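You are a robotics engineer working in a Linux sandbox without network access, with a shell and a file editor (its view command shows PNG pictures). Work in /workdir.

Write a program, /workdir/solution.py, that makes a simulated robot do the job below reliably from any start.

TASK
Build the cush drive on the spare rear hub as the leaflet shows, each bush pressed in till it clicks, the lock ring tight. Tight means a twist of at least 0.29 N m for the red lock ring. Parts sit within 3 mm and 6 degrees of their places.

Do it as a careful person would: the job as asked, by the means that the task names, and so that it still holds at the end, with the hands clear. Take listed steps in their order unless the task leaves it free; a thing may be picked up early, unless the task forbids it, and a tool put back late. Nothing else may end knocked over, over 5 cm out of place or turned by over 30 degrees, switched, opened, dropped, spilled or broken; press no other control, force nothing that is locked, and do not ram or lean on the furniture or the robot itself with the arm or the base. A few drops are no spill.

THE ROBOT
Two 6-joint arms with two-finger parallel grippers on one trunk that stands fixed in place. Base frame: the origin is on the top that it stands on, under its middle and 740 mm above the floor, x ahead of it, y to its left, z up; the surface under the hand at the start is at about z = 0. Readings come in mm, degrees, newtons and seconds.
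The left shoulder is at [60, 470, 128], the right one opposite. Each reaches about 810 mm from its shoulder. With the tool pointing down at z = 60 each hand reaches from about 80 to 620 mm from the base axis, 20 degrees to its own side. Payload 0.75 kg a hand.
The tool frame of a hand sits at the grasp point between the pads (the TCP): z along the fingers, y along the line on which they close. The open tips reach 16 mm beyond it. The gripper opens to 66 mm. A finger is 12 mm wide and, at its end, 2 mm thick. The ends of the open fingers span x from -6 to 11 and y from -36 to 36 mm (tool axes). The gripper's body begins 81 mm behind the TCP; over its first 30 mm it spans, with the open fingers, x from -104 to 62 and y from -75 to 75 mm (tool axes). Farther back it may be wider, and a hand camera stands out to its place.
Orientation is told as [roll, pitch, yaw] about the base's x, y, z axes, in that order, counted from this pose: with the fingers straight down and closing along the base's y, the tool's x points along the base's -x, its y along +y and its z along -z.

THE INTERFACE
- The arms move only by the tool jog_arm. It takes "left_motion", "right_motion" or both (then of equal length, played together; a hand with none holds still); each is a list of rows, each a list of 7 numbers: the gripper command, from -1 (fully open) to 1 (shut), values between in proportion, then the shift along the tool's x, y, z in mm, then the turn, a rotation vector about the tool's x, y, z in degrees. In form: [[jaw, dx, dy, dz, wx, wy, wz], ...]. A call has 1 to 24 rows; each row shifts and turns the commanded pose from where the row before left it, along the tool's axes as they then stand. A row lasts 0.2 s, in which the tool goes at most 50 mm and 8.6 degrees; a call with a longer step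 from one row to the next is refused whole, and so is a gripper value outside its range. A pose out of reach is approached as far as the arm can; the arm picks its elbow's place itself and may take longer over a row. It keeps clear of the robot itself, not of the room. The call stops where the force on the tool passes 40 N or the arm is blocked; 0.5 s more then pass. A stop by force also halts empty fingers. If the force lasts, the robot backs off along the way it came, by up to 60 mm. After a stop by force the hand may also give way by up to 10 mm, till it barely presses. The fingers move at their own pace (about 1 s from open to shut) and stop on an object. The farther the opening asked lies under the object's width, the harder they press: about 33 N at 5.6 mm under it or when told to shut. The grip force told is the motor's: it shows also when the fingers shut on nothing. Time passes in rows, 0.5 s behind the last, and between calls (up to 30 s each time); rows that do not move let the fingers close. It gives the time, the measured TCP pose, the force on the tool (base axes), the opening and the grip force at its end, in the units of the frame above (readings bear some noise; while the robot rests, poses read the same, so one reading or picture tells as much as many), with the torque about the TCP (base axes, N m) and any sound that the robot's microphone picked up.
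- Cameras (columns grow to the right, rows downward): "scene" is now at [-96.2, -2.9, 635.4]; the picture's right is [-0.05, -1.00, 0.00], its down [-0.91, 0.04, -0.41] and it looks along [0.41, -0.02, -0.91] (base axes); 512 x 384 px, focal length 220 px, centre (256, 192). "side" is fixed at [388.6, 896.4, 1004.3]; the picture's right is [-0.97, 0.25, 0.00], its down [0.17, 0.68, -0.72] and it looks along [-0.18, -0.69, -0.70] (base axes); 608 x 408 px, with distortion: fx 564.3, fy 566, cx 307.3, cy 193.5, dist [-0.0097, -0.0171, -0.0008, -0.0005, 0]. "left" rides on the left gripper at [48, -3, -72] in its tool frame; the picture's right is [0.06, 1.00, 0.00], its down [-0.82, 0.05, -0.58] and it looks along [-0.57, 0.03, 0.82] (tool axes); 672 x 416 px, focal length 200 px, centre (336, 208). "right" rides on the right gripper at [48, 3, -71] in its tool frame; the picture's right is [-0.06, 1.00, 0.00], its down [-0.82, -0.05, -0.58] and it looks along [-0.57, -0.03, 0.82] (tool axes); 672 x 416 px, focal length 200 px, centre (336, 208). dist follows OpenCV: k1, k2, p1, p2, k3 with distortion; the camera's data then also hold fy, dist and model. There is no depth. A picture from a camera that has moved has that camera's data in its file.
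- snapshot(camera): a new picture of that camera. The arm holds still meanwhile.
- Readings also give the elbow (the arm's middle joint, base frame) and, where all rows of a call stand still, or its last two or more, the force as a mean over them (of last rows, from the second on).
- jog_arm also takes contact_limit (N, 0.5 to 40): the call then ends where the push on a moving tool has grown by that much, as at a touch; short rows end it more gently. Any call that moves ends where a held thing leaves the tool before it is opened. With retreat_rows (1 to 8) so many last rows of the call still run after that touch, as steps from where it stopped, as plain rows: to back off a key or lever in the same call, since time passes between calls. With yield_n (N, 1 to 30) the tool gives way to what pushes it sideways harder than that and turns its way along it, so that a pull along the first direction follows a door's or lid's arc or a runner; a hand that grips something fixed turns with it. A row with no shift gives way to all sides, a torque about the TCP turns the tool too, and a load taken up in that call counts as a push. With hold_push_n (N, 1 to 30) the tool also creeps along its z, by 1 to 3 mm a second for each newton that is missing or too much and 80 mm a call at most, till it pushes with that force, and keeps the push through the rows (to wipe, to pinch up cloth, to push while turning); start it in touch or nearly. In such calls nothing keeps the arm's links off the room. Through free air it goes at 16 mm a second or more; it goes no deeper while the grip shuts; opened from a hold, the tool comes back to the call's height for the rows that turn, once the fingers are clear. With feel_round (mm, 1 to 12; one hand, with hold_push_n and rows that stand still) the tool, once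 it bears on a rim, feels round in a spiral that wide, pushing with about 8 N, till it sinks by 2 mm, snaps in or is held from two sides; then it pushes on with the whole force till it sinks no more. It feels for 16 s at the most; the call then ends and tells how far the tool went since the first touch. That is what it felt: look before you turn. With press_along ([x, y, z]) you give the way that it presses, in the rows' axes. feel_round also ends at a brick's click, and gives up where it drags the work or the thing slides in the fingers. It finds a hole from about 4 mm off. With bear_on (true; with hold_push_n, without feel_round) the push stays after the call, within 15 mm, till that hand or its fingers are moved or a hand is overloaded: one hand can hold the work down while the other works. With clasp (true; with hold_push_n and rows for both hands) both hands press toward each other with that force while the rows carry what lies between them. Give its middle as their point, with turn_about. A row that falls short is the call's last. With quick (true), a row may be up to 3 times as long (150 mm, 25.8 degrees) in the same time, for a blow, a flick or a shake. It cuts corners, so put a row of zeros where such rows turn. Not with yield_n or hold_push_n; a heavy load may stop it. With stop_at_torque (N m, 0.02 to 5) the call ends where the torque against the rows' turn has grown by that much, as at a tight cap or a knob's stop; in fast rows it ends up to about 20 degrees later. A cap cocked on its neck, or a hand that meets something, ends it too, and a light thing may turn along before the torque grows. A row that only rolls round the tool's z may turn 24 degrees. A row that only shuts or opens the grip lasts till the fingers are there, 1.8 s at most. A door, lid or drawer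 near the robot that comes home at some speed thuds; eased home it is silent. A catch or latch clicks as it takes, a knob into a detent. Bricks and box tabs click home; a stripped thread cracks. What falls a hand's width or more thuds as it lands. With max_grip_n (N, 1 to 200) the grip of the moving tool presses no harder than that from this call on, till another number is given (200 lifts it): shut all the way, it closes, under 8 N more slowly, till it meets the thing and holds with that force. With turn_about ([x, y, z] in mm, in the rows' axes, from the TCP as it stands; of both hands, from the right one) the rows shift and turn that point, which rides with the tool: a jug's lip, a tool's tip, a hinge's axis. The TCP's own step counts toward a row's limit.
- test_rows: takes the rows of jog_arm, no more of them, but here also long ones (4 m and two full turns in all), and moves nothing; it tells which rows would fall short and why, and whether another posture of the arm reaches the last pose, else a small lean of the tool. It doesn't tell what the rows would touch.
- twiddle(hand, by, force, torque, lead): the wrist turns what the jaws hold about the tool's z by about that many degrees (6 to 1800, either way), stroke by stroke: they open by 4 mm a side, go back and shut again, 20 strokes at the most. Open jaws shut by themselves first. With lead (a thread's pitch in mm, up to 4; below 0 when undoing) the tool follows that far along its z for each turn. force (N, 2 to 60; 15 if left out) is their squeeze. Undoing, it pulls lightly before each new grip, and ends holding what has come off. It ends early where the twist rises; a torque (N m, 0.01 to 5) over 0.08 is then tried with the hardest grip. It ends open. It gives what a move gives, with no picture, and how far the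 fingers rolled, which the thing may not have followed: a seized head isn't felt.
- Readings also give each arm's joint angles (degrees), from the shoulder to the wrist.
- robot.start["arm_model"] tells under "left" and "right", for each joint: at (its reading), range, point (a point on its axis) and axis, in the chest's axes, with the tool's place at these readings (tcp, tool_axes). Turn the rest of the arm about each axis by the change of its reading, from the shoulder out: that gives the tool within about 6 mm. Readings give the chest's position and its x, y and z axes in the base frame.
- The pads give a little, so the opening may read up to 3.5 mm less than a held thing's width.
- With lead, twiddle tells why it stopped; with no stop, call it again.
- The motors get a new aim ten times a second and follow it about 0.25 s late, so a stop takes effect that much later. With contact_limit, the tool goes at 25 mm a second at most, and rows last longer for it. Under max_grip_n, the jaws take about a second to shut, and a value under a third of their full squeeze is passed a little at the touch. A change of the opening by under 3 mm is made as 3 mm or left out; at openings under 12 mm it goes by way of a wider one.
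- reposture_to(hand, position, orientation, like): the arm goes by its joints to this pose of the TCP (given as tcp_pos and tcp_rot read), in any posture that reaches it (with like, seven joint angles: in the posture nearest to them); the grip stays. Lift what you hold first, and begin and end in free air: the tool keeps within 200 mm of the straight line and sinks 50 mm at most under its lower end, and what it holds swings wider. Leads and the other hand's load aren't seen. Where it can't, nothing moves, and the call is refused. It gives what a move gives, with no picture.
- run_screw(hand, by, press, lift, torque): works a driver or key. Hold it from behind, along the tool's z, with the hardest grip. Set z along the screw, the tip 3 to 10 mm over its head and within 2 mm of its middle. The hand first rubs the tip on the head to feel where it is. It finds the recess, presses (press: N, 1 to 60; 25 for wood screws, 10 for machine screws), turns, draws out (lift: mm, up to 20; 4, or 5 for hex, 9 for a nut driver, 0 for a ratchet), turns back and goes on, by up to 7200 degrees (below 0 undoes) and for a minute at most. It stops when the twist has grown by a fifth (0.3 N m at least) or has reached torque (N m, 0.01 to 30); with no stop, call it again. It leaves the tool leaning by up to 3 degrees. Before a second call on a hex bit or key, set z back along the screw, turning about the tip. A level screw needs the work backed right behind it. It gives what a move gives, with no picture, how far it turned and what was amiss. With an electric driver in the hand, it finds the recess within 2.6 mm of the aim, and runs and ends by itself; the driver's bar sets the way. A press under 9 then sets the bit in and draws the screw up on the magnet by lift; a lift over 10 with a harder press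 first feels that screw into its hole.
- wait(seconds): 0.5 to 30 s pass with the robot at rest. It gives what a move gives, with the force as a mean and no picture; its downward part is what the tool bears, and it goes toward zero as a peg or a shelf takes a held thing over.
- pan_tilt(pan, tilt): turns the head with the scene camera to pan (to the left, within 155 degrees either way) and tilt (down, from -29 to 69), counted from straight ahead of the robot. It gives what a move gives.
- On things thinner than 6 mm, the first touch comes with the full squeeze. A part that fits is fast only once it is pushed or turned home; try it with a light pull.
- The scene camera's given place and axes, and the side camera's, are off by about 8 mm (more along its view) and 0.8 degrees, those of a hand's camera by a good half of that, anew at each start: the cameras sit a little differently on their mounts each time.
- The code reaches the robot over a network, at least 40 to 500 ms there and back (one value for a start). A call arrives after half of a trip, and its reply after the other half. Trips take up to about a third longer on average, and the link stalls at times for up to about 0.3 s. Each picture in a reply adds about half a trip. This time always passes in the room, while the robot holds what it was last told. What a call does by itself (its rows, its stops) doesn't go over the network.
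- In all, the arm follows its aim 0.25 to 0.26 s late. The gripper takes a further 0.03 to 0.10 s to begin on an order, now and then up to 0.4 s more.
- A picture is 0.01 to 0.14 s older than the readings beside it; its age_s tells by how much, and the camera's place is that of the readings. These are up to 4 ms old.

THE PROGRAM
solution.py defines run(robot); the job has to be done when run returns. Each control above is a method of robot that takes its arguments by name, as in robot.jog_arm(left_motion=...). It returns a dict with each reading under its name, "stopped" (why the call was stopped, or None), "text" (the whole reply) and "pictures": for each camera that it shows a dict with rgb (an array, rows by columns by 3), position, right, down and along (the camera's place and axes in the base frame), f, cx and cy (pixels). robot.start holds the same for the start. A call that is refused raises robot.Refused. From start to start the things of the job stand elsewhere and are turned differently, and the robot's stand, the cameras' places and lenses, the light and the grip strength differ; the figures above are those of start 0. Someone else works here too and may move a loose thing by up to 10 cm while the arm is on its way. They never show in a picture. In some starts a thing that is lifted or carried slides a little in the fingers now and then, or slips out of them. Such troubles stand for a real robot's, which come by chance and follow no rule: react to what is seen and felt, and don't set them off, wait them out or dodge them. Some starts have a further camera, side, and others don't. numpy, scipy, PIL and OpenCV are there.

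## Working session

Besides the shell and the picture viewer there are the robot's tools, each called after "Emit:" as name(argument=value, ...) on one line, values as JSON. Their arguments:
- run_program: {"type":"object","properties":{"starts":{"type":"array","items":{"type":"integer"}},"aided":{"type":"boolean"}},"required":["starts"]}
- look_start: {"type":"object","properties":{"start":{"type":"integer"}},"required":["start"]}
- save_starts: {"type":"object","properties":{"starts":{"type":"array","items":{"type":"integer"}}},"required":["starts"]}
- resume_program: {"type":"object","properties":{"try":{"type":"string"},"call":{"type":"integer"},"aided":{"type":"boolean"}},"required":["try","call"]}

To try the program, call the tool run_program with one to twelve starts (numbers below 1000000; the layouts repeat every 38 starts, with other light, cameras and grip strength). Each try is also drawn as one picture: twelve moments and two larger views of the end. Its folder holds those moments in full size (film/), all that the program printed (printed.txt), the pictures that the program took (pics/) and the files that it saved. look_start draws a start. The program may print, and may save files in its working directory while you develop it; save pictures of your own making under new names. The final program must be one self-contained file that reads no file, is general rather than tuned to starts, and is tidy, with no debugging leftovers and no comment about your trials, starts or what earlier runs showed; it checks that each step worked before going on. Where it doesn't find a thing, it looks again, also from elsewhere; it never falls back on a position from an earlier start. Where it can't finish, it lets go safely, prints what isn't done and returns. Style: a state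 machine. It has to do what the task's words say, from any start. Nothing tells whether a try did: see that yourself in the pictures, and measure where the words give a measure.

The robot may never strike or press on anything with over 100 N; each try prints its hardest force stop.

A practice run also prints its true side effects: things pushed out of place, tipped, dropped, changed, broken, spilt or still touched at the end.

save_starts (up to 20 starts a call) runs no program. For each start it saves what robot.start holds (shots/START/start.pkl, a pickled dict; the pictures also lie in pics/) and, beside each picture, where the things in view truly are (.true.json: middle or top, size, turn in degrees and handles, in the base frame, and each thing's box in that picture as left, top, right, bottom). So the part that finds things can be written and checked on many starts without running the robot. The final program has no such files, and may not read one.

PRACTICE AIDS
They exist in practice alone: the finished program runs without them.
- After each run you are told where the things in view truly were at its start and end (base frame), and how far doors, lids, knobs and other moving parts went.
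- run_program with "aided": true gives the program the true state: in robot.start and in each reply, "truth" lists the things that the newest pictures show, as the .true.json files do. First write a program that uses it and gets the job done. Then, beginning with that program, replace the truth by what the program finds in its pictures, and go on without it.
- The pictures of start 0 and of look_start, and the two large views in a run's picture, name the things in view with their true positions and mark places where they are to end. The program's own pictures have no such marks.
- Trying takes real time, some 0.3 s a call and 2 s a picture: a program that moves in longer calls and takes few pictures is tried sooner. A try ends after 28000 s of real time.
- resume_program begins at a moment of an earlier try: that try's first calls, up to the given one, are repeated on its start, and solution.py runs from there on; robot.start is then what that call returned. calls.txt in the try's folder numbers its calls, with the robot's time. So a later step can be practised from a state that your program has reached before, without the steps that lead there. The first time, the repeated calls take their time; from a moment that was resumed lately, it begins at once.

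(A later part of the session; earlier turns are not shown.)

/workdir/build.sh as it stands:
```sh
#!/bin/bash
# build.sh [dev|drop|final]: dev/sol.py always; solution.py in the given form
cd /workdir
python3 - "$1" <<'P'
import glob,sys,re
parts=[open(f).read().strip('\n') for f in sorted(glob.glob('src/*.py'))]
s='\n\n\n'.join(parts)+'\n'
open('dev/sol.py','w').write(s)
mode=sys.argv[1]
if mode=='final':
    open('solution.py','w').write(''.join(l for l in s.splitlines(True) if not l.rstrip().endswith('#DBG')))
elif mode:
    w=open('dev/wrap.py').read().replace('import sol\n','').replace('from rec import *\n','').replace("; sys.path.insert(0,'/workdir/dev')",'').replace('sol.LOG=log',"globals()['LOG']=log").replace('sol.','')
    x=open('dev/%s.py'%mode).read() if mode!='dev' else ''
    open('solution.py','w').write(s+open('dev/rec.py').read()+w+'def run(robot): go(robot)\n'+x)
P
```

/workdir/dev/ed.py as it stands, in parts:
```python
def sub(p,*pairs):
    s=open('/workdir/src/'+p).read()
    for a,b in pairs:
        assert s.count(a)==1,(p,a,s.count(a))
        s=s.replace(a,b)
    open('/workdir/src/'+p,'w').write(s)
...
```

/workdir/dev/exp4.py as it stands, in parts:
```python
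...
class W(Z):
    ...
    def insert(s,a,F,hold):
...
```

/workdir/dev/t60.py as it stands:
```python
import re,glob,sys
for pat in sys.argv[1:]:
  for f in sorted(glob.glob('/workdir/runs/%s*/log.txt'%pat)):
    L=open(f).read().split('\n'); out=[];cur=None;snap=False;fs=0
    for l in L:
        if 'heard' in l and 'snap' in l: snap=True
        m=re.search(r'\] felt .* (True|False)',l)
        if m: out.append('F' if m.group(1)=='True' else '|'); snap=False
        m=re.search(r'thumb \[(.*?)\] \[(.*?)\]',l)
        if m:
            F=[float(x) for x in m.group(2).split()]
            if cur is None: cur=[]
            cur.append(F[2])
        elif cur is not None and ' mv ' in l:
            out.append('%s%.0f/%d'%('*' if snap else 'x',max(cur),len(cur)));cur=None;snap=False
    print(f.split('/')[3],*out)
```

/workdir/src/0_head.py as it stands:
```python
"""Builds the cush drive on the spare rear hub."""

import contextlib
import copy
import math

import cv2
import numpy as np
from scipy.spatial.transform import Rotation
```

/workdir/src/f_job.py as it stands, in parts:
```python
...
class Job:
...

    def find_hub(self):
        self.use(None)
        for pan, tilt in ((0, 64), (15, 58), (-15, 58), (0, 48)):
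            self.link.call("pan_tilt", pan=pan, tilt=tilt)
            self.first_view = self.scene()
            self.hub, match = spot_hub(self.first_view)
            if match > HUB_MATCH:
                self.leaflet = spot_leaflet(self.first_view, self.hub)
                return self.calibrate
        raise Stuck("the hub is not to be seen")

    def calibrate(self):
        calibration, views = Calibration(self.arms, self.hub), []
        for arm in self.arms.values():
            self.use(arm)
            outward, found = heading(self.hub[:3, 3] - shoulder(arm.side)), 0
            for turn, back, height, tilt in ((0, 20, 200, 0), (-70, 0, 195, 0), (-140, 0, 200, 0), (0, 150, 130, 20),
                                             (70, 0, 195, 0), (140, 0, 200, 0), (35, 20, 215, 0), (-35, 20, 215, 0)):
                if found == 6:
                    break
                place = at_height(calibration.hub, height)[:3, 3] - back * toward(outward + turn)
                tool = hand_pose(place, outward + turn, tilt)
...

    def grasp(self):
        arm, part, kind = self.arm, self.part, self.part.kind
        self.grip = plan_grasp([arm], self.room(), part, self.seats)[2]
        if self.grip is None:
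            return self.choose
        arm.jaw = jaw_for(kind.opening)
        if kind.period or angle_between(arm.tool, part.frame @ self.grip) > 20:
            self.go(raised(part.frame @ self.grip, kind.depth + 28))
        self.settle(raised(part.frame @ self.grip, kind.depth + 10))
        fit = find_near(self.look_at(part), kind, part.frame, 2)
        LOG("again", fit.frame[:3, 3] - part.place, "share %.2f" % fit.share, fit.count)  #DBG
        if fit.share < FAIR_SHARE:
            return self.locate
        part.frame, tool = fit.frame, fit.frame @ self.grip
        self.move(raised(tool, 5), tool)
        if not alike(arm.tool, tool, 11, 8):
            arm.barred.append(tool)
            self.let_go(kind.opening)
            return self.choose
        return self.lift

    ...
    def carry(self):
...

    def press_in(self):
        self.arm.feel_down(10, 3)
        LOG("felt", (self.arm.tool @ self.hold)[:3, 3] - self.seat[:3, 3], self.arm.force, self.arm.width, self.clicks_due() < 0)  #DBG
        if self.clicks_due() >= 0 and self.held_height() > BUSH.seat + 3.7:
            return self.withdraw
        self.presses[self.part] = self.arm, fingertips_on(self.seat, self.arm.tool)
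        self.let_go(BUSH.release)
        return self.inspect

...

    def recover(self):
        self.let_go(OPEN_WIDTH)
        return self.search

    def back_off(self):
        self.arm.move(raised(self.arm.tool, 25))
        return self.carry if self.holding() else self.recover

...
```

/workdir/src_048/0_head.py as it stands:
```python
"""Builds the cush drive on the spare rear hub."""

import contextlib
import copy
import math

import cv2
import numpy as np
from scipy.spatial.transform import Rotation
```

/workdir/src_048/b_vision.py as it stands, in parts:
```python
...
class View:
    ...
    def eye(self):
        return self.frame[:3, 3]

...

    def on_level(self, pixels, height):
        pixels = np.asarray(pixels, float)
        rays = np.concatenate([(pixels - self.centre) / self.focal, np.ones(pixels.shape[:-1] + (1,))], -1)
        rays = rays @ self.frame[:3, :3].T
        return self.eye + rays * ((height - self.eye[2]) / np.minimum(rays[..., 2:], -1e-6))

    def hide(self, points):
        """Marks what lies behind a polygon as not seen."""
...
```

Emit:
run_program(starts=[94,95,96,97,98,99,100,101,102,103,114,115])

```text
start 94: the program ran to its end; ended at 734 s after 476 calls; force stops 0; side effects: none; picture: runs/052_start94/film.png
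truly, at the start (base frame, mm): blue inner spacer middle [173.0, 196.0, 6.0], turned -122.0 degrees; five-pin drive flange middle [393.0, 183.0, 24.0], turned 116.0 degrees; quick-change sprocket middle [365.0, -348.0, 23.0], turned -77.0 degrees; black axle collar middle [101.0, -137.0, 10.0], turned 61.0 degrees; orange cush bush middle [262.0, 39.0, 14.0], turned -103.0 degrees; orange cush bush middle [194.0, 269.0, 14.0], turned -92.0 degrees; orange cush bush middle [247.0, 183.0, 14.0], turned -90.0 degrees; orange cush bush middle [193.0, 55.0, 14.0], turned -71.0 degrees; orange cush bush middle [384.0, 45.0, 14.0], turned -10.0 degrees; red lock ring middle [443.0, -78.0, 7.0], turned 39.0 degrees; black sprocket rest middle [365.0, -348.0, 10.0], turned -87.0 degrees; cush drive leaflet middle [625.0, -112.0, 133.0], turned -95.0 degrees
truly, at the end (base frame, mm): blue inner spacer middle [276.0, -92.0, 84.0], turned 56.0 degrees; five-pin drive flange middle [272.0, -89.0, 97.0], turned 51.0 degrees; quick-change sprocket middle [276.0, -91.0, 101.0], turned -93.0 degrees; black axle collar middle [276.0, -92.0, 130.0], turned 81.0 degrees; orange cush bush middle [322.0, -93.0, 76.0], turned -14.0 degrees; orange cush bush middle [240.0, -63.0, 76.0], turned -117.0 degrees; orange cush bush middle [292.0, -48.0, 76.0], turned -116.0 degrees; orange cush bush middle [237.0, -117.0, 76.0], turned -100.0 degrees; orange cush bush middle [288.0, -136.0, 76.0], turned -7.0 degrees; red lock ring middle [276.0, -91.0, 111.0], turned -90.0 degrees; black sprocket rest middle [365.0, -347.0, 10.0], turned -87.0 degrees; steel drip pan middle [489.0, 381.0, 10.0], turned -92.0 degrees; steel drip pan middle [452.0, -579.0, 10.0], turned -92.0 degrees;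 awning hub grease tin middle [507.0, -586.0, 34.0], turned -92.0 degrees; awning contact spray can middle [627.0, -585.0, 107.0], turned -92.0 degrees; awning chain lube can middle [664.0, 374.0, 107.0], turned -92.0 degrees
The cush drive is built.

start 95: the program ran to its end; ended at 680 s after 538 calls; force stops 0; side effects: none; picture: runs/052_start95/film.png
truly, at the start (base frame, mm): blue inner spacer middle [396.0, 284.0, 6.0], turned 78.0 degrees; five-pin drive flange middle [339.0, 183.0, 24.0], turned -21.0 degrees; quick-change sprocket middle [277.0, -214.0, 23.0], turned -92.0 degrees; black axle collar middle [115.0, -118.0, 10.0], turned -73.0 degrees; orange cush bush middle [419.0, 61.0, 14.0], turned -123.0 degrees; orange cush bush middle [124.0, -8.0, 14.0], turned 70.0 degrees; orange cush bush middle [166.0, 93.0, 14.0], turned -74.0 degrees; orange cush bush middle [208.0, 313.0, 14.0], turned -150.0 degrees; orange cush bush middle [219.0, 108.0, 14.0], turned 92.0 degrees; red lock ring middle [420.0, -72.0, 7.0], turned -110.0 degrees; black sprocket rest middle [277.0, -214.0, 10.0], turned -102.0 degrees; cush drive leaflet middle [589.0, -56.0, 133.0], turned -98.0 degrees; steel drip pan middle [503.0, 434.0, 10.0], turned -95.0 degrees
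truly, at the end (base frame, mm): blue inner spacer middle [270.0, -29.0, 84.0], turned 19.0 degrees; five-pin drive flange middle [272.0, -25.0, 97.0], turned -23.0 degrees; quick-change sprocket middle [270.0, -30.0, 101.0], turned 49.0 degrees; black axle collar middle [270.0, -29.0, 130.0], turned -58.0 degrees; orange cush bush middle [281.0, -74.0, 76.0], turned -144.0 degrees; orange cush bush middle [316.0, -33.0, 76.0], turned -163.0 degrees; orange cush bush middle [231.0, -53.0, 76.0], turned 23.0 degrees; orange cush bush middle [235.0, 1.0, 76.0], turned -170.0 degrees; orange cush bush middle [288.0, 13.0, 76.0], turned 31.0 degrees; red lock ring middle [270.0, -29.0, 111.0], turned 148.0 degrees; steel drip pan middle [426.0, -523.0, 10.0], turned -95.0 degrees; black sprocket rest middle [277.0, -214.0, 10.0], turned -102.0 degrees; awning hub grease tin middle [480.0, -533.0, 34.0], turned -95.0 degrees; steel drip pan middle [503.0, 434.0, 10.0], turned -95.0 degrees; awning contact spray can middle [600.0, -537.0, 107.0], turned -95.0 degrees; awning chain lube can middle [677.0, 420.0, 107.0], turned -95.0 degrees
The cush drive is built.

start 96: the program ran to its end; ended at 670 s after 474 calls; force stops 0; side effects: none; picture: runs/052_start96/film.png
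truly, at the start (base frame, mm): blue inner spacer middle [44.0, 224.0, 6.0], turned -7.0 degrees; five-pin drive flange middle [374.0, 326.0, 24.0], turned -154.0 degrees; quick-change sprocket middle [374.0, -154.0, 23.0], turned -91.0 degrees; black axle collar middle [152.0, -223.0, 10.0], turned -160.0 degrees; orange cush bush middle [256.0, 222.0, 14.0], turned -14.0 degrees; orange cush bush middle [390.0, 185.0, 14.0], turned -126.0 degrees; orange cush bush middle [167.0, 33.0, 14.0], turned 72.0 degrees; orange cush bush middle [435.0, 70.0, 14.0], turned 40.0 degrees; orange cush bush middle [186.0, 241.0, 14.0], turned -147.0 degrees; red lock ring middle [111.0, -97.0, 7.0], turned -130.0 degrees; steel drip pan middle [515.0, 523.0, 10.0], turned -94.0 degrees; awning hub grease tin middle [502.0, -443.0, 34.0], turned -94.0 degrees; steel drip pan middle [447.0, -434.0, 10.0], turned -94.0 degrees; awning chain lube can middle [690.0, 511.0, 107.0], turned -94.0 degrees; awning contact spray can middle [622.0, -447.0, 107.0], turned -94.0 degrees
truly, at the end (base frame, mm): blue inner spacer middle [287.0, 59.0, 84.0], turned 16.0 degrees; five-pin drive flange middle [288.0, 54.0, 97.0], turned -167.0 degrees; quick-change sprocket middle [287.0, 59.0, 101.0], turned 49.0 degrees; black axle collar middle [287.0, 58.0, 130.0], turned -1.0 degrees; orange cush bush middle [304.0, 101.0, 76.0], turned -74.0 degrees; orange cush bush middle [248.0, 34.0, 76.0], turned -64.0 degrees; orange cush bush middle [298.0, 14.0, 76.0], turned -23.0 degrees; orange cush bush middle [333.0, 55.0, 76.0], turned -92.0 degrees; orange cush bush middle [251.0, 88.0, 76.0], turned -141.0 degrees; red lock ring middle [287.0, 58.0, 111.0], turned -111.0 degrees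; steel drip pan middle [447.0, -434.0, 10.0], turned -94.0 degrees; awning hub grease tin middle [502.0, -443.0, 34.0], turned -94.0 degrees; steel drip pan middle [515.0, 523.0, 10.0], turned -94.0 degrees; black sprocket rest middle [374.0, -153.0, 10.0], turned -101.0 degrees; awning contact spray can middle [622.0, -447.0, 107.0], turned -94.0 degrees; awning chain lube can middle [690.0, 511.0, 107.0], turned -94.0 degrees
The cush drive is built.

start 97: the program ran to its end; ended at 624 s after 447 calls; force stops 0; side effects: none; picture: runs/052_start97/film.png
truly, at the start (base frame, mm): blue inner spacer middle [3.0, 170.0, 6.0], turned 130.0 degrees; five-pin drive flange middle [367.0, 270.0, 24.0], turned 14.0 degrees; quick-change sprocket middle [361.0, -145.0, 23.0], turned -101.0 degrees; black axle collar middle [83.0, -193.0, 10.0], turned 20.0 degrees; orange cush bush middle [72.0, 340.0, 14.0], turned 177.0 degrees; orange cush bush middle [79.0, 19.0, 14.0], turned -147.0 degrees; orange cush bush middle [275.0, 171.0, 14.0], turned -178.0 degrees; orange cush bush middle [152.0, 174.0, 14.0], turned 112.0 degrees; orange cush bush middle [380.0, 74.0, 14.0], turned -135.0 degrees; red lock ring middle [182.0, -137.0, 7.0], turned 73.0 degrees; steel drip pan middle [474.0, -421.0, 10.0], turned -86.0 degrees; awning hub grease tin middle [530.0, -423.0, 34.0], turned -86.0 degrees; steel drip pan middle [413.0, 537.0, 10.0], turned -86.0 degrees; awning chain lube can middle [587.0, 548.0, 107.0], turned -86.0 degrees; awning contact spray can middle [649.0, -410.0, 107.0], turned -86.0 degrees
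truly, at the end (base frame, mm): blue inner spacer middle [249.0, 45.0, 84.0], turned -142.0 degrees; five-pin drive flange middle [250.0, 49.0, 97.0], turned -15.0 degrees; quick-change sprocket middle [249.0, 45.0, 101.0], turned 129.0 degrees; black axle collar middle [249.0, 45.0, 130.0], turned -6.0 degrees; orange cush bush middle [260.0, 90.0, 76.0], turned 162.0 degrees; orange cush bush middle [266.0, 2.0, 76.0], turned -47.0 degrees; orange cush bush middle [214.0, 16.0, 76.0], turned -88.0 degrees; orange cush bush middle [210.0, 70.0, 76.0], turned 141.0 degrees; orange cush bush middle [295.0, 48.0, 76.0], turned 70.0 degrees; red lock ring middle [249.0, 45.0, 111.0], turned 55.0 degrees; steel drip pan middle [413.0, 537.0, 10.0], turned -86.0 degrees; steel drip pan middle [474.0, -421.0, 10.0], turned -86.0 degrees; awning hub grease tin middle [530.0, -423.0, 34.0], turned -86.0 degrees; awning chain lube can middle [587.0, 548.0, 107.0], turned -86.0 degrees; black sprocket rest middle [361.0, -144.0, 10.0], turned -111.0 degrees; awning contact spray can middle [649.0, -410.0, 107.0], turned -86.0 degrees
The cush drive is built.

start 98: the program ran to its end; ended at 627 s after 465 calls; force stops 0; side effects: none; picture: runs/052_start98/film.png
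truly, at the start (base frame, mm): blue inner spacer middle [127.0, 228.0, 6.0], turned 93.0 degrees; five-pin drive flange middle [423.0, 142.0, 24.0], turned 179.0 degrees; quick-change sprocket middle [347.0, -218.0, 23.0], turned -77.0 degrees; black axle collar middle [40.0, -166.0, 10.0], turned -158.0 degrees; orange cush bush middle [310.0, 144.0, 14.0], turned 11.0 degrees; orange cush bush middle [338.0, 304.0, 14.0], turned 36.0 degrees; orange cush bush middle [424.0, 255.0, 14.0], turned 119.0 degrees; orange cush bush middle [123.0, 57.0, 14.0], turned -70.0 degrees; orange cush bush middle [443.0, -32.0, 14.0], turned 141.0 degrees; red lock ring middle [132.0, -158.0, 7.0], turned 50.0 degrees; steel drip pan middle [453.0, -472.0, 10.0], turned -92.0 degrees; awning hub grease tin middle [508.0, -479.0, 34.0], turned -92.0 degrees; awning contact spray can middle [628.0, -477.0, 107.0], turned -92.0 degrees; black sprocket rest middle [347.0, -218.0, 10.0], turned -87.0 degrees; cush drive leaflet middle [613.0, -33.0, 133.0], turned -88.0 degrees
truly, at the end (base frame, mm): blue inner spacer middle [273.0, 13.0, 84.0], turned 99.0 degrees; five-pin drive flange middle [269.0, 11.0, 97.0], turned 124.0 degrees; quick-change sprocket middle [273.0, 14.0, 101.0], turned -165.0 degrees; black axle collar middle [273.0, 14.0, 130.0], turned 47.0 degrees; orange cush bush middle [235.0, -12.0, 76.0], turned 104.0 degrees; orange cush bush middle [237.0, 42.0, 76.0], turned 14.0 degrees; orange cush bush middle [289.0, 57.0, 76.0], turned 55.0 degrees; orange cush bush middle [286.0, -30.0, 76.0], turned -63.0 degrees; orange cush bush middle [319.0, 12.0, 76.0], turned 67.0 degrees; red lock ring middle [273.0, 14.0, 111.0], turned 70.0 degrees; steel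 drip pan middle [453.0, -472.0, 10.0], turned -92.0 degrees; awning hub grease tin middle [508.0, -479.0, 34.0], turned -92.0 degrees; black sprocket rest middle [347.0, -218.0, 10.0], turned -87.0 degrees; steel drip pan middle [483.0, 488.0, 10.0], turned -92.0 degrees; awning contact spray can middle [628.0, -477.0, 107.0], turned -92.0 degrees; awning chain lube can middle [658.0, 482.0, 107.0], turned -92.0 degrees
The cush drive is built.

start 99: the program ran to its end; ended at 773 s after 484 calls; force stops 0; side effects: none; picture: runs/052_start99/film.png
truly, at the start (base frame, mm): blue inner spacer middle [351.0, 113.0, 6.0], turned 149.0 degrees; five-pin drive flange middle [390.0, 230.0, 24.0], turned 0.0 degrees; quick-change sprocket middle [278.0, -293.0, 23.0], turned -84.0 degrees; black axle collar middle [323.0, -135.0, 10.0], turned 170.0 degrees; orange cush bush middle [244.0, 210.0, 14.0], turned 134.0 degrees; orange cush bush middle [98.0, -43.0, 14.0], turned -151.0 degrees; orange cush bush middle [263.0, 309.0, 14.0], turned -90.0 degrees; orange cush bush middle [131.0, 174.0, 14.0], turned -107.0 degrees; orange cush bush middle [181.0, 145.0, 14.0], turned 169.0 degrees; red lock ring middle [95.0, 58.0, 7.0], turned -63.0 degrees; awning hub grease tin middle [475.0, -510.0, 34.0], turned -91.0 degrees; steel drip pan middle [420.0, -503.0, 10.0], turned -91.0 degrees; black sprocket rest middle [278.0, -293.0, 10.0], turned -94.0 degrees; steel drip pan middle [443.0, 456.0, 10.0], turned -91.0 degrees; awning contact spray can middle [595.0, -508.0, 107.0], turned -91.0 degrees; awning chain lube can middle [618.0, 452.0, 107.0], turned -91.0 degrees
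truly, at the end (base frame, mm): blue inner spacer middle [237.0, -19.0, 84.0], turned 111.0 degrees; five-pin drive flange middle [233.0, -21.0, 97.0], turned 124.0 degrees; quick-change sprocket middle [237.0, -19.0, 101.0], turned -164.0 degrees; black axle collar middle [237.0, -19.0, 130.0], turned 124.0 degrees; orange cush bush middle [252.0, 25.0, 76.0], turned 106.0 degrees; orange cush bush middle [250.0, -63.0, 76.0], turned 38.0 degrees; orange cush bush middle [200.0, 9.0, 76.0], turned -119.0 degrees; orange cush bush middle [199.0, -45.0, 76.0], turned -10.0 degrees; orange cush bush middle [283.0, -20.0, 76.0], turned 82.0 degrees; red lock ring middle [237.0, -19.0, 111.0], turned 20.0 degrees; black sprocket rest middle [278.0, -293.0, 10.0], turned -94.0 degrees; steel drip pan middle [420.0, -503.0, 10.0], turned -91.0 degrees; steel drip pan middle [443.0, 456.0, 10.0], turned -91.0 degrees; awning hub grease tin middle [475.0, -510.0, 34.0], turned -91.0 degrees; awning contact spray can middle [595.0, -508.0, 107.0], turned -91.0 degrees; awning chain lube can middle [618.0, 452.0, 107.0], turned -91.0 degrees
The cush drive is built.

start 100: the program ran to its end; ended at 685 s after 481 calls; force stops 0; side effects: none; picture: runs/052_start100/film.png
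truly, at the start (base frame, mm): blue inner spacer middle [323.0, 353.0, 6.0], turned 27.0 degrees; five-pin drive flange middle [379.0, 153.0, 24.0], turned 116.0 degrees; quick-change sprocket middle [354.0, -251.0, 23.0], turned -90.0 degrees; black axle collar middle [440.0, -24.0, 10.0], turned 146.0 degrees; orange cush bush middle [158.0, 11.0, 14.0], turned 116.0 degrees; orange cush bush middle [230.0, 144.0, 14.0], turned 137.0 degrees; orange cush bush middle [66.0, 111.0, 14.0], turned 143.0 degrees; orange cush bush middle [94.0, 51.0, 14.0], turned -37.0 degrees; orange cush bush middle [110.0, 164.0, 14.0], turned 68.0 degrees; red lock ring middle [94.0, -73.0, 7.0], turned -46.0 degrees; awning hub grease tin middle [477.0, -506.0, 34.0], turned -94.0 degrees; steel drip pan middle [422.0, -497.0, 10.0], turned -94.0 degrees; awning contact spray can middle [597.0, -509.0, 107.0], turned -94.0 degrees; black sprocket rest middle [354.0, -251.0, 10.0], turned -100.0 degrees; cush drive leaflet middle [613.0, 71.0, 133.0], turned -93.0 degrees; steel drip pan middle [489.0, 461.0, 10.0], turned -94.0 degrees
truly, at the end (base frame, mm): blue inner spacer middle [261.0, -4.0, 84.0], turned 21.0 degrees; five-pin drive flange middle [263.0, 0.0, 97.0], turned -23.0 degrees; quick-change sprocket middle [261.0, -4.0, 101.0], turned -167.0 degrees; black axle collar middle [261.0, -4.0, 130.0], turned 92.0 degrees; orange cush bush middle [307.0, -8.0, 76.0], turned 149.0 degrees; orange cush bush middle [278.0, 38.0, 76.0], turned 108.0 degrees; orange cush bush middle [222.0, -29.0, 76.0], turned -104.0 degrees; orange cush bush middle [272.0, -49.0, 76.0], turned -23.0 degrees; orange cush bush middle [226.0, 25.0, 76.0], turned 103.0 degrees; red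 lock ring middle [261.0, -4.0, 111.0], turned 2.0 degrees; steel drip pan middle [422.0, -497.0, 10.0], turned -94.0 degrees; black sprocket rest middle [354.0, -251.0, 10.0], turned -100.0 degrees; awning hub grease tin middle [477.0, -506.0, 34.0], turned -94.0 degrees; steel drip pan middle [489.0, 461.0, 10.0], turned -94.0 degrees; awning contact spray can middle [597.0, -509.0, 107.0], turned -94.0 degrees; awning chain lube can middle [663.0, 449.0, 107.0], turned -94.0 degrees
The cush drive is built.

start 101: the program ran to its end; ended at 746 s after 500 calls; force stops 0; side effects: none; picture: runs/052_start101/film.png
truly, at the start (base frame, mm): blue inner spacer middle [392.0, -35.0, 6.0], turned 69.0 degrees; five-pin drive flange middle [365.0, 198.0, 24.0], turned -96.0 degrees; quick-change sprocket middle [338.0, -204.0, 23.0], turned -82.0 degrees; black axle collar middle [182.0, -136.0, 10.0], turned -58.0 degrees; orange cush bush middle [85.0, 66.0, 14.0], turned -128.0 degrees; orange cush bush middle [252.0, 191.0, 14.0], turned 131.0 degrees; orange cush bush middle [306.0, 320.0, 14.0], turned -156.0 degrees; orange cush bush middle [46.0, 146.0, 14.0], turned -36.0 degrees; orange cush bush middle [105.0, 206.0, 14.0], turned 44.0 degrees; red lock ring middle [16.0, -110.0, 7.0], turned 163.0 degrees; awning hub grease tin middle [471.0, -503.0, 34.0], turned -91.0 degrees; steel drip pan middle [417.0, -497.0, 10.0], turned -91.0 degrees; steel drip pan middle [438.0, 463.0, 10.0], turned -91.0 degrees; awning contact spray can middle [592.0, -501.0, 107.0], turned -91.0 degrees; awning chain lube can middle [613.0, 459.0, 107.0], turned -91.0 degrees; black sprocket rest middle [338.0, -204.0, 10.0], turned -92.0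 degrees
truly, at the end (base frame, mm): blue inner spacer middle [232.0, -13.0, 84.0], turned 109.0 degrees; five-pin drive flange middle [228.0, -16.0, 97.0], turned 124.0 degrees; quick-change sprocket middle [232.0, -13.0, 101.0], turned -20.0 degrees; black axle collar middle [232.0, -13.0, 130.0], turned -59.0 degrees; orange cush bush middle [245.0, -57.0, 76.0], turned -110.0 degrees; orange cush bush middle [194.0, -39.0, 76.0], turned -151.0 degrees; orange cush bush middle [195.0, 15.0, 76.0], turned -168.0 degrees; orange cush bush middle [278.0, -14.0, 76.0], turned -129.0 degrees; orange cush bush middle [247.0, 30.0, 76.0], turned 18.0 degrees; red lock ring middle [232.0, -13.0, 111.0], turned -86.0 degrees; steel drip pan middle [417.0, -497.0, 10.0], turned -91.0 degrees; steel drip pan middle [438.0, 463.0, 10.0], turned -91.0 degrees; awning hub grease tin middle [471.0, -503.0, 34.0], turned -91.0 degrees; black sprocket rest middle [338.0, -203.0, 10.0], turned -92.0 degrees; awning contact spray can middle [592.0, -501.0, 107.0], turned -91.0 degrees; awning chain lube can middle [613.0, 459.0, 107.0], turned -91.0 degrees
The cush drive is built.

start 102: the program ran to its end; ended at 700 s after 469 calls; force stops 0; side effects: none; picture: runs/052_start102/film.png
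truly, at the start (base frame, mm): blue inner spacer middle [157.0, 99.0, 6.0], turned -3.0 degrees; five-pin drive flange middle [356.0, 245.0, 24.0], turned 96.0 degrees; quick-change sprocket middle [397.0, -159.0, 23.0], turned -77.0 degrees; black axle collar middle [107.0, -60.0, 10.0], turned -56.0 degrees; orange cush bush middle [248.0, 275.0, 14.0], turned 66.0 degrees; orange cush bush middle [406.0, 118.0, 14.0], turned 11.0 degrees; orange cush bush middle [175.0, 170.0, 14.0], turned 91.0 degrees; orange cush bush middle [357.0, 373.0, 14.0], turned 63.0 degrees; orange cush bush middle [156.0, 226.0, 14.0], turned 178.0 degrees; red lock ring middle [486.0, 83.0, 7.0], turned -169.0 degrees; steel drip pan middle [527.0, -405.0, 10.0], turned -84.0 degrees; steel drip pan middle [422.0, 549.0, 10.0], turned -84.0 degrees; awning hub grease tin middle [582.0, -404.0, 34.0], turned -84.0 degrees; awning chain lube can middle [596.0, 568.0, 107.0], turned -84.0 degrees
truly, at the end (base frame, mm): blue inner spacer middle [281.0, 51.0, 84.0], turned 90.0 degrees; five-pin drive flange middle [277.0, 53.0, 97.0], turned 60.0 degrees; quick-change sprocket middle [281.0, 51.0, 101.0], turned 59.0 degrees; black axle collar middle [281.0, 51.0, 130.0], turned -46.0 degrees; orange cush bush middle [290.0, 96.0, 76.0], turned 29.0 degrees; orange cush bush middle [300.0, 9.0, 76.0], turned 3.0 degrees; orange cush bush middle [247.0, 20.0, 76.0], turned -171.0 degrees; orange cush bush middle [241.0, 74.0, 76.0], turned 25.0 degrees; orange cush bush middle [326.0, 56.0, 76.0], turned 71.0 degrees; red lock ring middle [281.0, 51.0, 111.0], turned -110.0 degrees; steel drip pan middle [422.0, 549.0, 10.0], turned -84.0 degrees; steel drip pan middle [527.0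, -405.0, 10.0], turned -84.0 degrees; awning chain lube can middle [596.0, 568.0, 107.0], turned -84.0 degrees; black sprocket rest middle [397.0, -159.0, 10.0], turned -87.0 degrees; awning hub grease tin middle [582.0, -404.0, 34.0], turned -84.0 degrees
The cush drive is built.

start 103: the program ran to its end; ended at 760 s after 463 calls; force stops 0; side effects: none; picture: runs/052_start103/film.png
truly, at the start (base frame, mm): blue inner spacer middle [147.0, 330.0, 6.0], turned 75.0 degrees; five-pin drive flange middle [312.0, 235.0, 24.0], turned 179.0 degrees; quick-change sprocket middle [400.0, -237.0, 23.0], turned -70.0 degrees; black axle collar middle [42.0, -189.0, 10.0], turned -129.0 degrees; orange cush bush middle [186.0, 263.0, 14.0], turned 116.0 degrees; orange cush bush middle [423.0, 76.0, 14.0], turned 163.0 degrees; orange cush bush middle [149.0, 91.0, 14.0], turned 84.0 degrees; orange cush bush middle [231.0, -135.0, 14.0], turned -80.0 degrees; orange cush bush middle [450.0, -31.0, 14.0], turned -73.0 degrees; red lock ring middle [414.0, -110.0, 7.0], turned 41.0 degrees; steel drip pan middle [528.0, -448.0, 10.0], turned -84.0 degrees; cush drive leaflet middle [618.0, 112.0, 133.0], turned -87.0 degrees; black sprocket rest middle [400.0, -237.0, 10.0], turned -80.0 degrees; awning hub grease tin middle [583.0, -447.0, 34.0], turned -84.0 degrees; steel drip pan middle [430.0, 507.0, 10.0], turned -84.0 degrees
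truly, at the end (base frame, mm): blue inner spacer middle [286.0, 10.0, 84.0], turned 152.0 degrees; five-pin drive flange middle [281.0, 12.0, 97.0], turned 59.0 degrees; quick-change sprocket middle [285.0, 9.0, 101.0], turned -157.0 degrees; black axle collar middle [286.0, 10.0, 130.0], turned -8.0 degrees; orange cush bush middle [245.0, 33.0, 76.0], turned 124.0 degrees; orange cush bush middle [331.0, 15.0, 76.0], turned 43.0 degrees; orange cush bush middle [295.0, 55.0, 76.0], turned 56.0 degrees; orange cush bush middle [251.0, -21.0, 76.0], turned -87.0 degrees; orange cush bush middle [304.0, -32.0, 76.0], turned -47.0 degrees; red lock ring middle [285.0, 10.0, 111.0], turned -17.0 degrees; steel drip pan middle [430.0, 507.0, 10.0], turned -84.0 degrees; black sprocket rest middle [400.0, -237.0, 10.0], turned -80.0 degrees; steel drip pan middle [528.0, -448.0, 10.0], turned -84.0 degrees; awning chain lube can middle [605.0, 525.0, 107.0], turned -84.0 degrees; awning hub grease tin middle [583.0, -447.0, 34.0], turned -84.0 degrees; awning contact spray can middle [702.0, -430.0, 107.0], turned -84.0 degrees
The cush drive is built.

start 114: the program ran to its end; ended at 713 s after 484 calls; force stops 0; side effects: none; picture: runs/052_start114/film.png
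truly, at the start (base frame, mm): blue inner spacer middle [140.0, 146.0, 6.0], turned -68.0 degrees; five-pin drive flange middle [24.0, 228.0, 24.0], turned 78.0 degrees; quick-change sprocket middle [283.0, -255.0, 23.0], turned -93.0 degrees; black axle collar middle [100.0, -159.0, 10.0], turned -33.0 degrees; orange cush bush middle [113.0, 81.0, 14.0], turned -37.0 degrees; orange cush bush middle [302.0, 179.0, 14.0], turned -173.0 degrees; orange cush bush middle [416.0, 35.0, 14.0], turned 44.0 degrees; orange cush bush middle [123.0, 9.0, 14.0], turned -33.0 degrees; orange cush bush middle [218.0, 229.0, 14.0], turned -53.0 degrees; red lock ring middle [402.0, -84.0, 7.0], turned 152.0 degrees; black sprocket rest middle [283.0, -255.0, 10.0], turned -103.0 degrees; cush drive leaflet middle [574.0, 62.0, 133.0], turned -91.0 degrees; steel drip pan middle [472.0, 486.0, 10.0], turned -91.0 degrees
truly, at the end (base frame, mm): blue inner spacer middle [272.0, 8.0, 84.0], turned -8.0 degrees; five-pin drive flange middle [269.0, 5.0, 97.0], turned 125.0 degrees; quick-change sprocket middle [273.0, 8.0, 101.0], turned 125.0 degrees; black axle collar middle [273.0, 8.0, 130.0], turned -172.0 degrees; orange cush bush middle [235.0, -19.0, 76.0], turned -65.0 degrees; orange cush bush middle [287.0, 51.0, 76.0], turned 142.0 degrees; orange cush bush middle [318.0, 7.0, 76.0], turned -53.0 degrees; orange cush bush middle [286.0, -36.0, 76.0], turned 22.0 degrees; orange cush bush middle [236.0, 35.0, 76.0], turned -72.0 degrees; red lock ring middle [272.0, 8.0, 111.0], turned 84.0 degrees; black sprocket rest middle [283.0, -255.0, 10.0], turned -103.0 degrees; steel drip pan middle [463.0, -474.0, 10.0], turned -91.0 degrees; steel drip pan middle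 [472.0, 486.0, 10.0], turned -91.0 degrees; awning hub grease tin middle [518.0, -480.0, 34.0], turned -91.0 degrees; awning contact spray can middle [638.0, -476.0, 107.0], turned -91.0 degrees; awning chain lube can middle [647.0, 484.0, 107.0], turned -91.0 degrees
The cush drive is built.

start 115: the program ran to its end; ended at 589 s after 448 calls; force stops 0; side effects: none; picture: runs/052_start115/film.png
truly, at the start (base frame, mm): blue inner spacer middle [196.0, 211.0, 6.0], turned 50.0 degrees; five-pin drive flange middle [433.0, -36.0, 24.0], turned 60.0 degrees; quick-change sprocket middle [330.0, -256.0, 23.0], turned -80.0 degrees; black axle collar middle [141.0, 33.0, 10.0], turned 161.0 degrees; orange cush bush middle [429.0, 75.0, 14.0], turned 58.0 degrees; orange cush bush middle [286.0, 179.0, 14.0], turned -180.0 degrees; orange cush bush middle [79.0, 179.0, 14.0], turned -96.0 degrees; orange cush bush middle [374.0, 152.0, 14.0], turned 112.0 degrees; orange cush bush middle [475.0, 291.0, 14.0], turned -172.0 degrees; red lock ring middle [64.0, -116.0, 7.0], turned -54.0 degrees; black sprocket rest middle [330.0, -256.0, 10.0], turned -90.0 degrees; cush drive leaflet middle [620.0, -116.0, 133.0], turned -97.0 degrees; steel drip pan middle [530.0, 420.0, 10.0], turned -97.0 degrees
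truly, at the end (base frame, mm): blue inner spacer middle [279.0, -33.0, 84.0], turned 29.0 degrees; five-pin drive flange middle [276.0, -30.0, 97.0], turned 47.0 degrees; quick-change sprocket middle [279.0, -33.0, 101.0], turned 46.0 degrees; black axle collar middle [279.0, -33.0, 130.0], turned 136.0 degrees; orange cush bush middle [325.0, -39.0, 76.0], turned -19.0 degrees; orange cush bush middle [298.0, 9.0, 76.0], turned 127.0 degrees; orange cush bush middle [239.0, -56.0, 76.0], turned -7.0 degrees; orange cush bush middle [288.0, -78.0, 76.0], turned 79.0 degrees; orange cush bush middle [245.0, -2.0, 76.0], turned 160.0 degrees; red lock ring middle [279.0, -33.0, 111.0], turned -71.0 degrees; black sprocket rest middle [331.0, -256.0, 10.0], turned -90.0 degrees; steel drip pan middle [416.0, -533.0, 10.0], turned -97.0 degrees; awning hub grease tin middle [470.0, -544.0, 34.0], turned -97.0 degrees; steel drip pan middle [530.0, 420.0, 10.0], turned -97.0 degrees; awning contact spray can middle [590.0, -554.0, 107.0], turned -97.0 degrees; awning chain lube can middle [703.0, 400.0, 107.0], turned -97.0 degrees
The cush drive is built.
```

```bash
cd /workdir; ./ev 052; python3 dev/t60.py 052
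```

```text
94 snaps 5 press 3 lower 5 twist 0.05 0.44 0.61 z 103.56 turn 1098 
95 snaps 5 press 3 lower 5 twist 0.33 0.46 0.6 z 103.57 turn 1109 take_b0@86 take_b0@123 SLID@317 
96 snaps 5 press 2 lower 5 twist 0.22 0.55 z 102.78 turn 1090 SLID@340 LEFT[341] recove7@341 search7@344 
97 snaps 5 press 1 lower 5 twist 0.14 0.43 0.61 z 102.99 turn 1096 
98 snaps 5 press 2 lower 5 twist 0.08 0.43 0.65 z 104.26 turn 1087 
99 snaps 5 press 4 lower 5 twist 0.06 0.36 0.56 z 102.76 turn 1092 SLID@373 
100 snaps 5 press 2 lower 5 twist 0.44 0.48 0.54 z 102.88 turn 1099 
101 snaps 6 press 5 lower 5 twist 0.35 0.5 0.51 z 103.54 turn 1111 pop[281] 
102 snaps 5 press 3 lower 5 twist 0.26 0.46 0.66 z 102.21 turn 1088 
103 snaps 5 press 3 lower 5 twist 0.24 0.47 0.57 z 102.85 turn 1085 SLID@170 
114 snaps 5 press 1 lower 5 twist 0.08 0.33 0.52 z 106.19 104.15 turn 1066 SLID@370 
115 snaps 5 press 1 lower 5 twist 0.01 0.31 0.52 z 103.25 turn 1116 SLID@166 
052_start100 F F | *23/10 | *25/4 F
052_start101 | *25/4 | *23/3 | *24/4 | *20/9 F *20/3
052_start102 | *29/4 | *18/4 | *22/4 F F
052_start103 | *28/4 | *23/3 F F | *14/2
052_start114 F F | *16/2 F F
052_start115 F F F F | *18/9
052_start94 F | *28/12 | *27/3 | *30/3 F
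052_start95 | | *17/1 F F | *29/4 | *23/4
052_start96 F | *24/3 F | *26/4 F
052_start97 F F | *21/3 F F
052_start98 | *23/3 F F F | *26/5
052_start99 | *21/5 | *17/2 | *18/2 | *28/11 F
```

```bash
cd /workdir && ./lg 052_start101 | grep -B14 -A16 -m1 "heard: pop" | cut -c1-150; ./lg 052_start101 | grep -A18 "== tighten" | cut -c1-130; ./lg 052_start114 | grep -A60 -m1 "== tighten" | grep -v " mv " | awk 'NR<8||NR>26' | head -24 | cut -c1-130
```

```text
[271] held [0.19 -0.02 0.03] [0.03 0.42 0.] share 0.91 71
[271] free [0.19 -0.01 0.03] [0.02 0.41 0.] share 0.91 71
[271] == enter_pocket 4 t=422
[272] mv z95.2 [-0.49 0.56 1.16] [4.3 8.2 0.5] w25.8
[273] mv z83.4 [-1.32 -0.01 -1.65] [0.6 2. 2.7] w26.8
[274] mv z76.2 [-0.59 0.82 0.67] [-0.5 -1.3 13.8] w26.8
[274] dip 12.0 [-0.65 2.82 -3.83] [-0.5 -1.3 13.8] 26.8
[275] mv z74.7 [-0.22 2.02 -0.91] [6.2 12.4 -3.3] w26.8
[276] mv z73.2 [-0.74 1.34 -0.16] [-1.8 -5.8 -0.3] w26.8
[277] mv z68.4 [-0.44 0.2 -0.9] [-2.3 -7.7 -1.1] w26.8
[278] mv z63.9 [-0.79 0.2 -2.14] [-2.1 -8.3 -2.4] w26.8
[278] == press_in 4 t=429
[279] >> the right: [0.2, -0.3, -0.4] | heard: snap | stopped in row 3 (right hand): sank
[279] felt [-0.26 0.11 0.06] [-0.5 -0.4 2.8] 26.8 True
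[281] >> heard: pop
[282] mv z127.9 [0.17 -0.48 4.6] [-0.3 -1.6 -3.7] w37.8
[282] == inspect 4 t=439
[283] mv z140.1 [0.07 0.6 2.28] [-0.2 -1. -4.] w65.8
[284] sits orange bush [-0.09 -1.32 3.29] lean 0.8 share 0.99 91
[284] == press_home 5 t=440
[287] mv z119.9 [-0.21 0.68 -0.07] [0.7 1. 3.8] w37.8
[290] mv z105.1 [-0.79 0.77 -0.89] [-1.6 -1.7 4.8] w18.8
[291] thumb [-0.45 0.99 -1.03] [0.9 3.4 13.7]
[292] thumb [-0.43 1. -1.12] [-0.3 1.1 16.7]
[293] >> heard: snap
[293] thumb [-0.9 0.57 -1.92] [-2.4 0.7 20.1]
[296] mv z136.8 [-0.84 0.95 2.31] [-0.8 -1.1 -5.3] w38.0
[296] == press_home 5 t=454
[296] == choose 5 t=454
[296] plan blue spacer [393.13 -33.98 0.] cost 7.4 ('right', 0)
[296] == locate 5 t=454
[433] == tighten 9 t=631
[436] mv z171.1 [0.87 0.14 4.1] [3.8 10.9 2.6] w66.0
[437] mv z139.1 [0.37 1.19 -1.86] [0.8 1.2 3.1] w66.0
[439] mv z127.4 [-0.17 0.22 0.44] [1.3 3.1 3.6] w66.0
[441] stroke 275 [-0.66 -0.12 -3.28] [-0.9 -1.3 -0.8] 0.02 55.8
[445] stroke 275 [-0.06 -0.66 -5.24] [0. -0.9 0.1] 0.03 55.8
[449] stroke 276 [-0.15 -0.34 -5.31] [-1.3 -1.6 -0.3] 0.05 55.8
[453] stroke 275 [-0.06 -0.76 -5.84] [-1.6 -3.5 0.3] 0.27 55.8
[457] >> stopped in row 3 (right hand): the torque grew by the amount asked
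[457] stroke 10 [-1.66 -0.12 -5.17] [0.9 2.3 -0.2] -0.12 56.5
[461] twist -133.3 [-0.96 -0.43 -5.89] [-1.3 -0.1 -0.7] 0.04 55.8
[462] twist -131.9 [-0.76 -0.35 -5.92] [2.9 5.5 1.4] 0.11 55.5
[463] twist -130.7 [-0.35 -0.24 -5.61] [2.2 6. 0.8] 0.2 55.5
[464] twist -130.0 [-0.55 -0.33 -5.59] [0.3 0.7 0.4] 0.35 55.2
[465] twist -128.7 [-1.37 -0.34 -5.62] [-1.1 -4.1 1.] 0.5 55.0
[466] twist -127.3 [-1.78 -0.44 -5.51] [-1.7 -7.1 0.5] 0.51 55.0
[468] mv z161.9 [-0.78 0.07 5.49] [0.2 -1.8 -3.7] w66.0
[469] ring [0.43 -0.02 103.54] share 0.64
[469] == choose 9 t=706
[381] == tighten 9 t=540
[392] stroke 275 [0.18 0.31 -8.61] [1.1 -5.1 0.2] 0.06 55.6
[396] >> stopped in row 21 (left hand): the torque grew by the amount asked
[396] stroke 238 [-1.8 -0.5 -8.81] [-1. 0. 2.9] -0.18 55.6
[400] twist 137.7 [-0.41 0.11 -8.31] [0.7 -1.8 -0.3] 0.06 55.2
[401] twist 136.0 [-0.31 -0.09 -8.31] [2.5 -4.5 2.2] 0.06 55.2
[402] twist 134.8 [-0.21 -0.19 -8.32] [1.1 -3. 1.5] 0.05 55.2
[422] twist 104.7 [-0.41 -0.19 -8.52] [3.1 -4.8 1.5] 0.09 55.2
[423] twist 103.1 [-0.41 -0.19 -8.52] [3.5 -5.2 2.4] 0.08 55.2
[426] ring [-0.75 -0.46 106.19] share 0.68
[426] == tighten 9 t=619
[434] stroke 275 [0.49 -0.1 -3.23] [2.5 -7.5 7.3] 0.09 55.9
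[438] stroke 274 [0.08 0.2 -4.52] [-0.1 -2.3 1.1] 0.29 55.9
[442] >> stopped in row 3 (left hand): the torque grew by the amount asked
[442] stroke 4 [0.67 1. -5.22] [2.5 -5.2 3.] -0.16 56.1
[446] twist 136.2 [0.47 1.3 -5.71] [3.5 -7.3 5.5] 0.08 55.2
[447] twist 136.1 [0.37 1.3 -5.71] [-0.8 1.1 3.] 0.33 55.2
[448] twist 135.1 [0.37 1.1 -5.71] [2.4 -4.9 4.4] 0.52 55.2
[451] ring [-0.22 -0.64 104.15] share 0.66
[451] == choose 9 t=664
[451] plan black collar [102.91 -154.65 0.] cost 8.8 ('right', 0)
[454] == locate 9 t=671
[458] found [99.68 -158.38 -0.64] [-3.24 -3.73 -0.64] share 0.90 63
[458] map col(100,-158)
```

```bash
cd /workdir && ./build.sh final && wc -l solution.py && grep -n "LOG\|DBG\|open(\|pickle\|truth\|start [0-9]\|trial" solution.py; awk 'length>120' solution.py | wc -l; grep -n "#" solution.py; python3 - <<'E'
import ast,re,collections
s=open('/workdir/solution.py').read();t=ast.parse(s)
import importlib.util as u
sp=u.spec_from_file_location('s','/workdir/solution.py');m=u.module_from_spec(sp);sp.loader.exec_module(m);print('imports ok')
words=collections.Counter(re.findall(r'[A-Za-z_]\w*',s))
for n in ast.walk(t):
    if isinstance(n,(ast.FunctionDef,ast.ClassDef)) and words[n.name]<2 and not n.name.startswith('__'): print('unused def',n.name)
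    if isinstance(n,ast.FunctionDef):
        st={x.id for x in ast.walk(n) if isinstance(x,ast.Name) and isinstance(x.ctx,ast.Store)}|{a.arg for a in n.args.args}
        ld={x.id for x in ast.walk(n) if isinstance(x,ast.Name) and isinstance(x.ctx,ast.Load)}
        if st-ld-{'_','self'}: print('unused local',n.name,st-ld-{'_','self'})
    if isinstance(n,ast.Name) and isinstance(n.ctx,ast.Store) and words[n.id]<2: print('unused name',n.id)
sa={n.attr for n in ast.walk(t) if isinstance(n,ast.Attribute) and isinstance(n.ctx,ast.Store)}
la={n.attr for n in ast.walk(t) if isinstance(n,ast.Attribute) and isinstance(n.ctx,ast.Load)}
print('attrs never read',sa-la)
E
grep -n -A14 "def check_hold" solution.py; grep -n -B3 -A4 "^class Dropped" solution.py
```

```text
1866 solution.py
0
12:# ---------------------------------------------------------------- geometry
112:# ---------------------------------------------------------------- arm kinematics
176:# ---------------------------------------------------------------- pictures
400:# ---------------------------------------------------------------- the hub
467:# ---------------------------------------------------------------- the parts
468:# A part's frame lies in the middle of its underside, z up. Edges point out of the material.
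725:# ---------------------------------------------------------------- the robot
760:    # Corrections: base shift (3) and tilt (2), joint offsets (6), camera shift (3) and turn (3).
828:    # -- moving
992:# ---------------------------------------------------------------- keeping clear
1029:    # In the axes of the hub's stand: the cans, and as (x, y, half length, half width, top) its plate and the pans.
1191:# ---------------------------------------------------------------- finding the loose parts
1289:# ---------------------------------------------------------------- the job
1345:    # -- what the states share
1470:    # -- getting to know the bench
1546:    # -- taking a part
1672:    # -- putting it on
1833:    # -- troubles, and the end
imports ok
unused def on_level
unused local grips {'frame'}
unused local grips {'frame'}
attrs never read set()
1662:    def check_hold(self, trust):
1663-        """Sees how the part lies in the fingers; small changes count only where the picture is to be trusted."""
1664-        view, kind = self.arm.look(), self.part.kind
1665-        fit = fit_held(view, kind, self.hold, kind.held_spread, kind.squash)
1666-        free = find_held(view, kind, self.hold)
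1667-        if free.count > 1.2 * fit.count + 3 and not alike(free.frame, fit.frame, 2, 4):
1668-            self.hold = free.frame
1669-        elif trust or not alike(fit.frame, self.hold, 1, 2.5):
1670-            self.hold = fit.frame
1671-
1672-    # -- putting it on
1673-
1674-    def carry(self):
1675-        kind = self.part.kind
1676-        cost, self.seat = best_placing(self.arm, self.room(), kind, inverse(self.hold), self.seats)
1299-RING_HOME = SPROCKET.seat + SPROCKET.height
1300-
1301-
1302:class Dropped(Exception):
1303-    """The part has left the fingers."""
1304-
1305-
1306-class Bumped(Exception):
```

```bash
cd /workdir && python3 - <<'E'
import sys; sys.path.insert(0,'dev')
from ed import *
sub('b_vision.py',
('''    def on_level(self, pixels, height):
        pixels = np.asarray(pixels, float)
        rays = np.concatenate([(pixels - self.centre) / self.focal, np.ones(pixels.shape[:-1] + (1,))], -1)
        rays = rays @ self.frame[:3, :3].T
        return self.eye + rays * ((height - self.eye[2]) / np.minimum(rays[..., 2:], -1e-6))

''',''))
sub('0_head.py',
('''"""Builds the cush drive on the spare rear hub."""''',
'''"""Builds the cush drive on the spare rear hub.

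The parts go on in the leaflet's order: five bushes, spacer, flange, sprocket, lock ring, collar.
Lengths are in mm, angles in degrees, and poses are 4 x 4 matrices. The states of `Job`:

    at first       find_hub, calibrate
    for each part  choose, locate, grasp, lift, carry, and then
      a bush       enter_pocket, press_in, inspect, press_home
      the others   lower, inspect, and for the lock ring tighten
    in trouble     search, examine, make_room, withdraw, take_back, set_down, recover, back_off
    at last        finish or give_up
"""'''))
sub('f_job.py',
('''    def find_hub(self):
''','''    def find_hub(self):
        """Looks for the hub with the head, the arms out of the way."""
'''),
('''    def calibrate(self):
''','''    def calibrate(self):
        """Learns each arm's errors from its views of the hub, and maps the parts in those views."""
'''),
('''    def grasp(self):
''','''    def grasp(self):
        """Sees that the part is still there and sets the open fingers round it."""
'''),
('''    def carry(self):
''','''    def carry(self):
        """Takes the part over its seat and sees whether it has slid on the way."""
'''),
('''    def press_in(self):
''','''    def press_in(self):
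        """Pushes the held bush down, and lets go once it has clicked or is nearly home."""
'''),
('''    def recover(self):
''','''    def recover(self):
        """Goes to look for a part that has left the fingers."""
'''),
('''    def back_off(self):
''','''    def back_off(self):
        """Lifts the hand off what has stopped it."""
'''))
E
./build.sh final && python3 -c "import solution; print(solution.run)"; rm -rf __pycache__; head -24 solution.py; md5sum solution.py
```

```text
<function run at 0x7f6576044f40>
"""Builds the cush drive on the spare rear hub.

The parts go on in the leaflet's order: five bushes, spacer, flange, sprocket, lock ring, collar.
Lengths are in mm, angles in degrees, and poses are 4 x 4 matrices. The states of `Job`:

    at first       find_hub, calibrate
    for each part  choose, locate, grasp, lift, carry, and then
      a bush       enter_pocket, press_in, inspect, press_home
      the others   lower, inspect, and for the lock ring tighten
    in trouble     search, examine, make_room, withdraw, take_back, set_down, recover, back_off
    at last        finish or give_up
"""

import contextlib
import copy
import math

import cv2
import numpy as np
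from scipy.spatial.transform import Rotation


# ---------------------------------------------------------------- geometry

e8cb52a1d2bdcef7887231946abf25d2  solution.py
```

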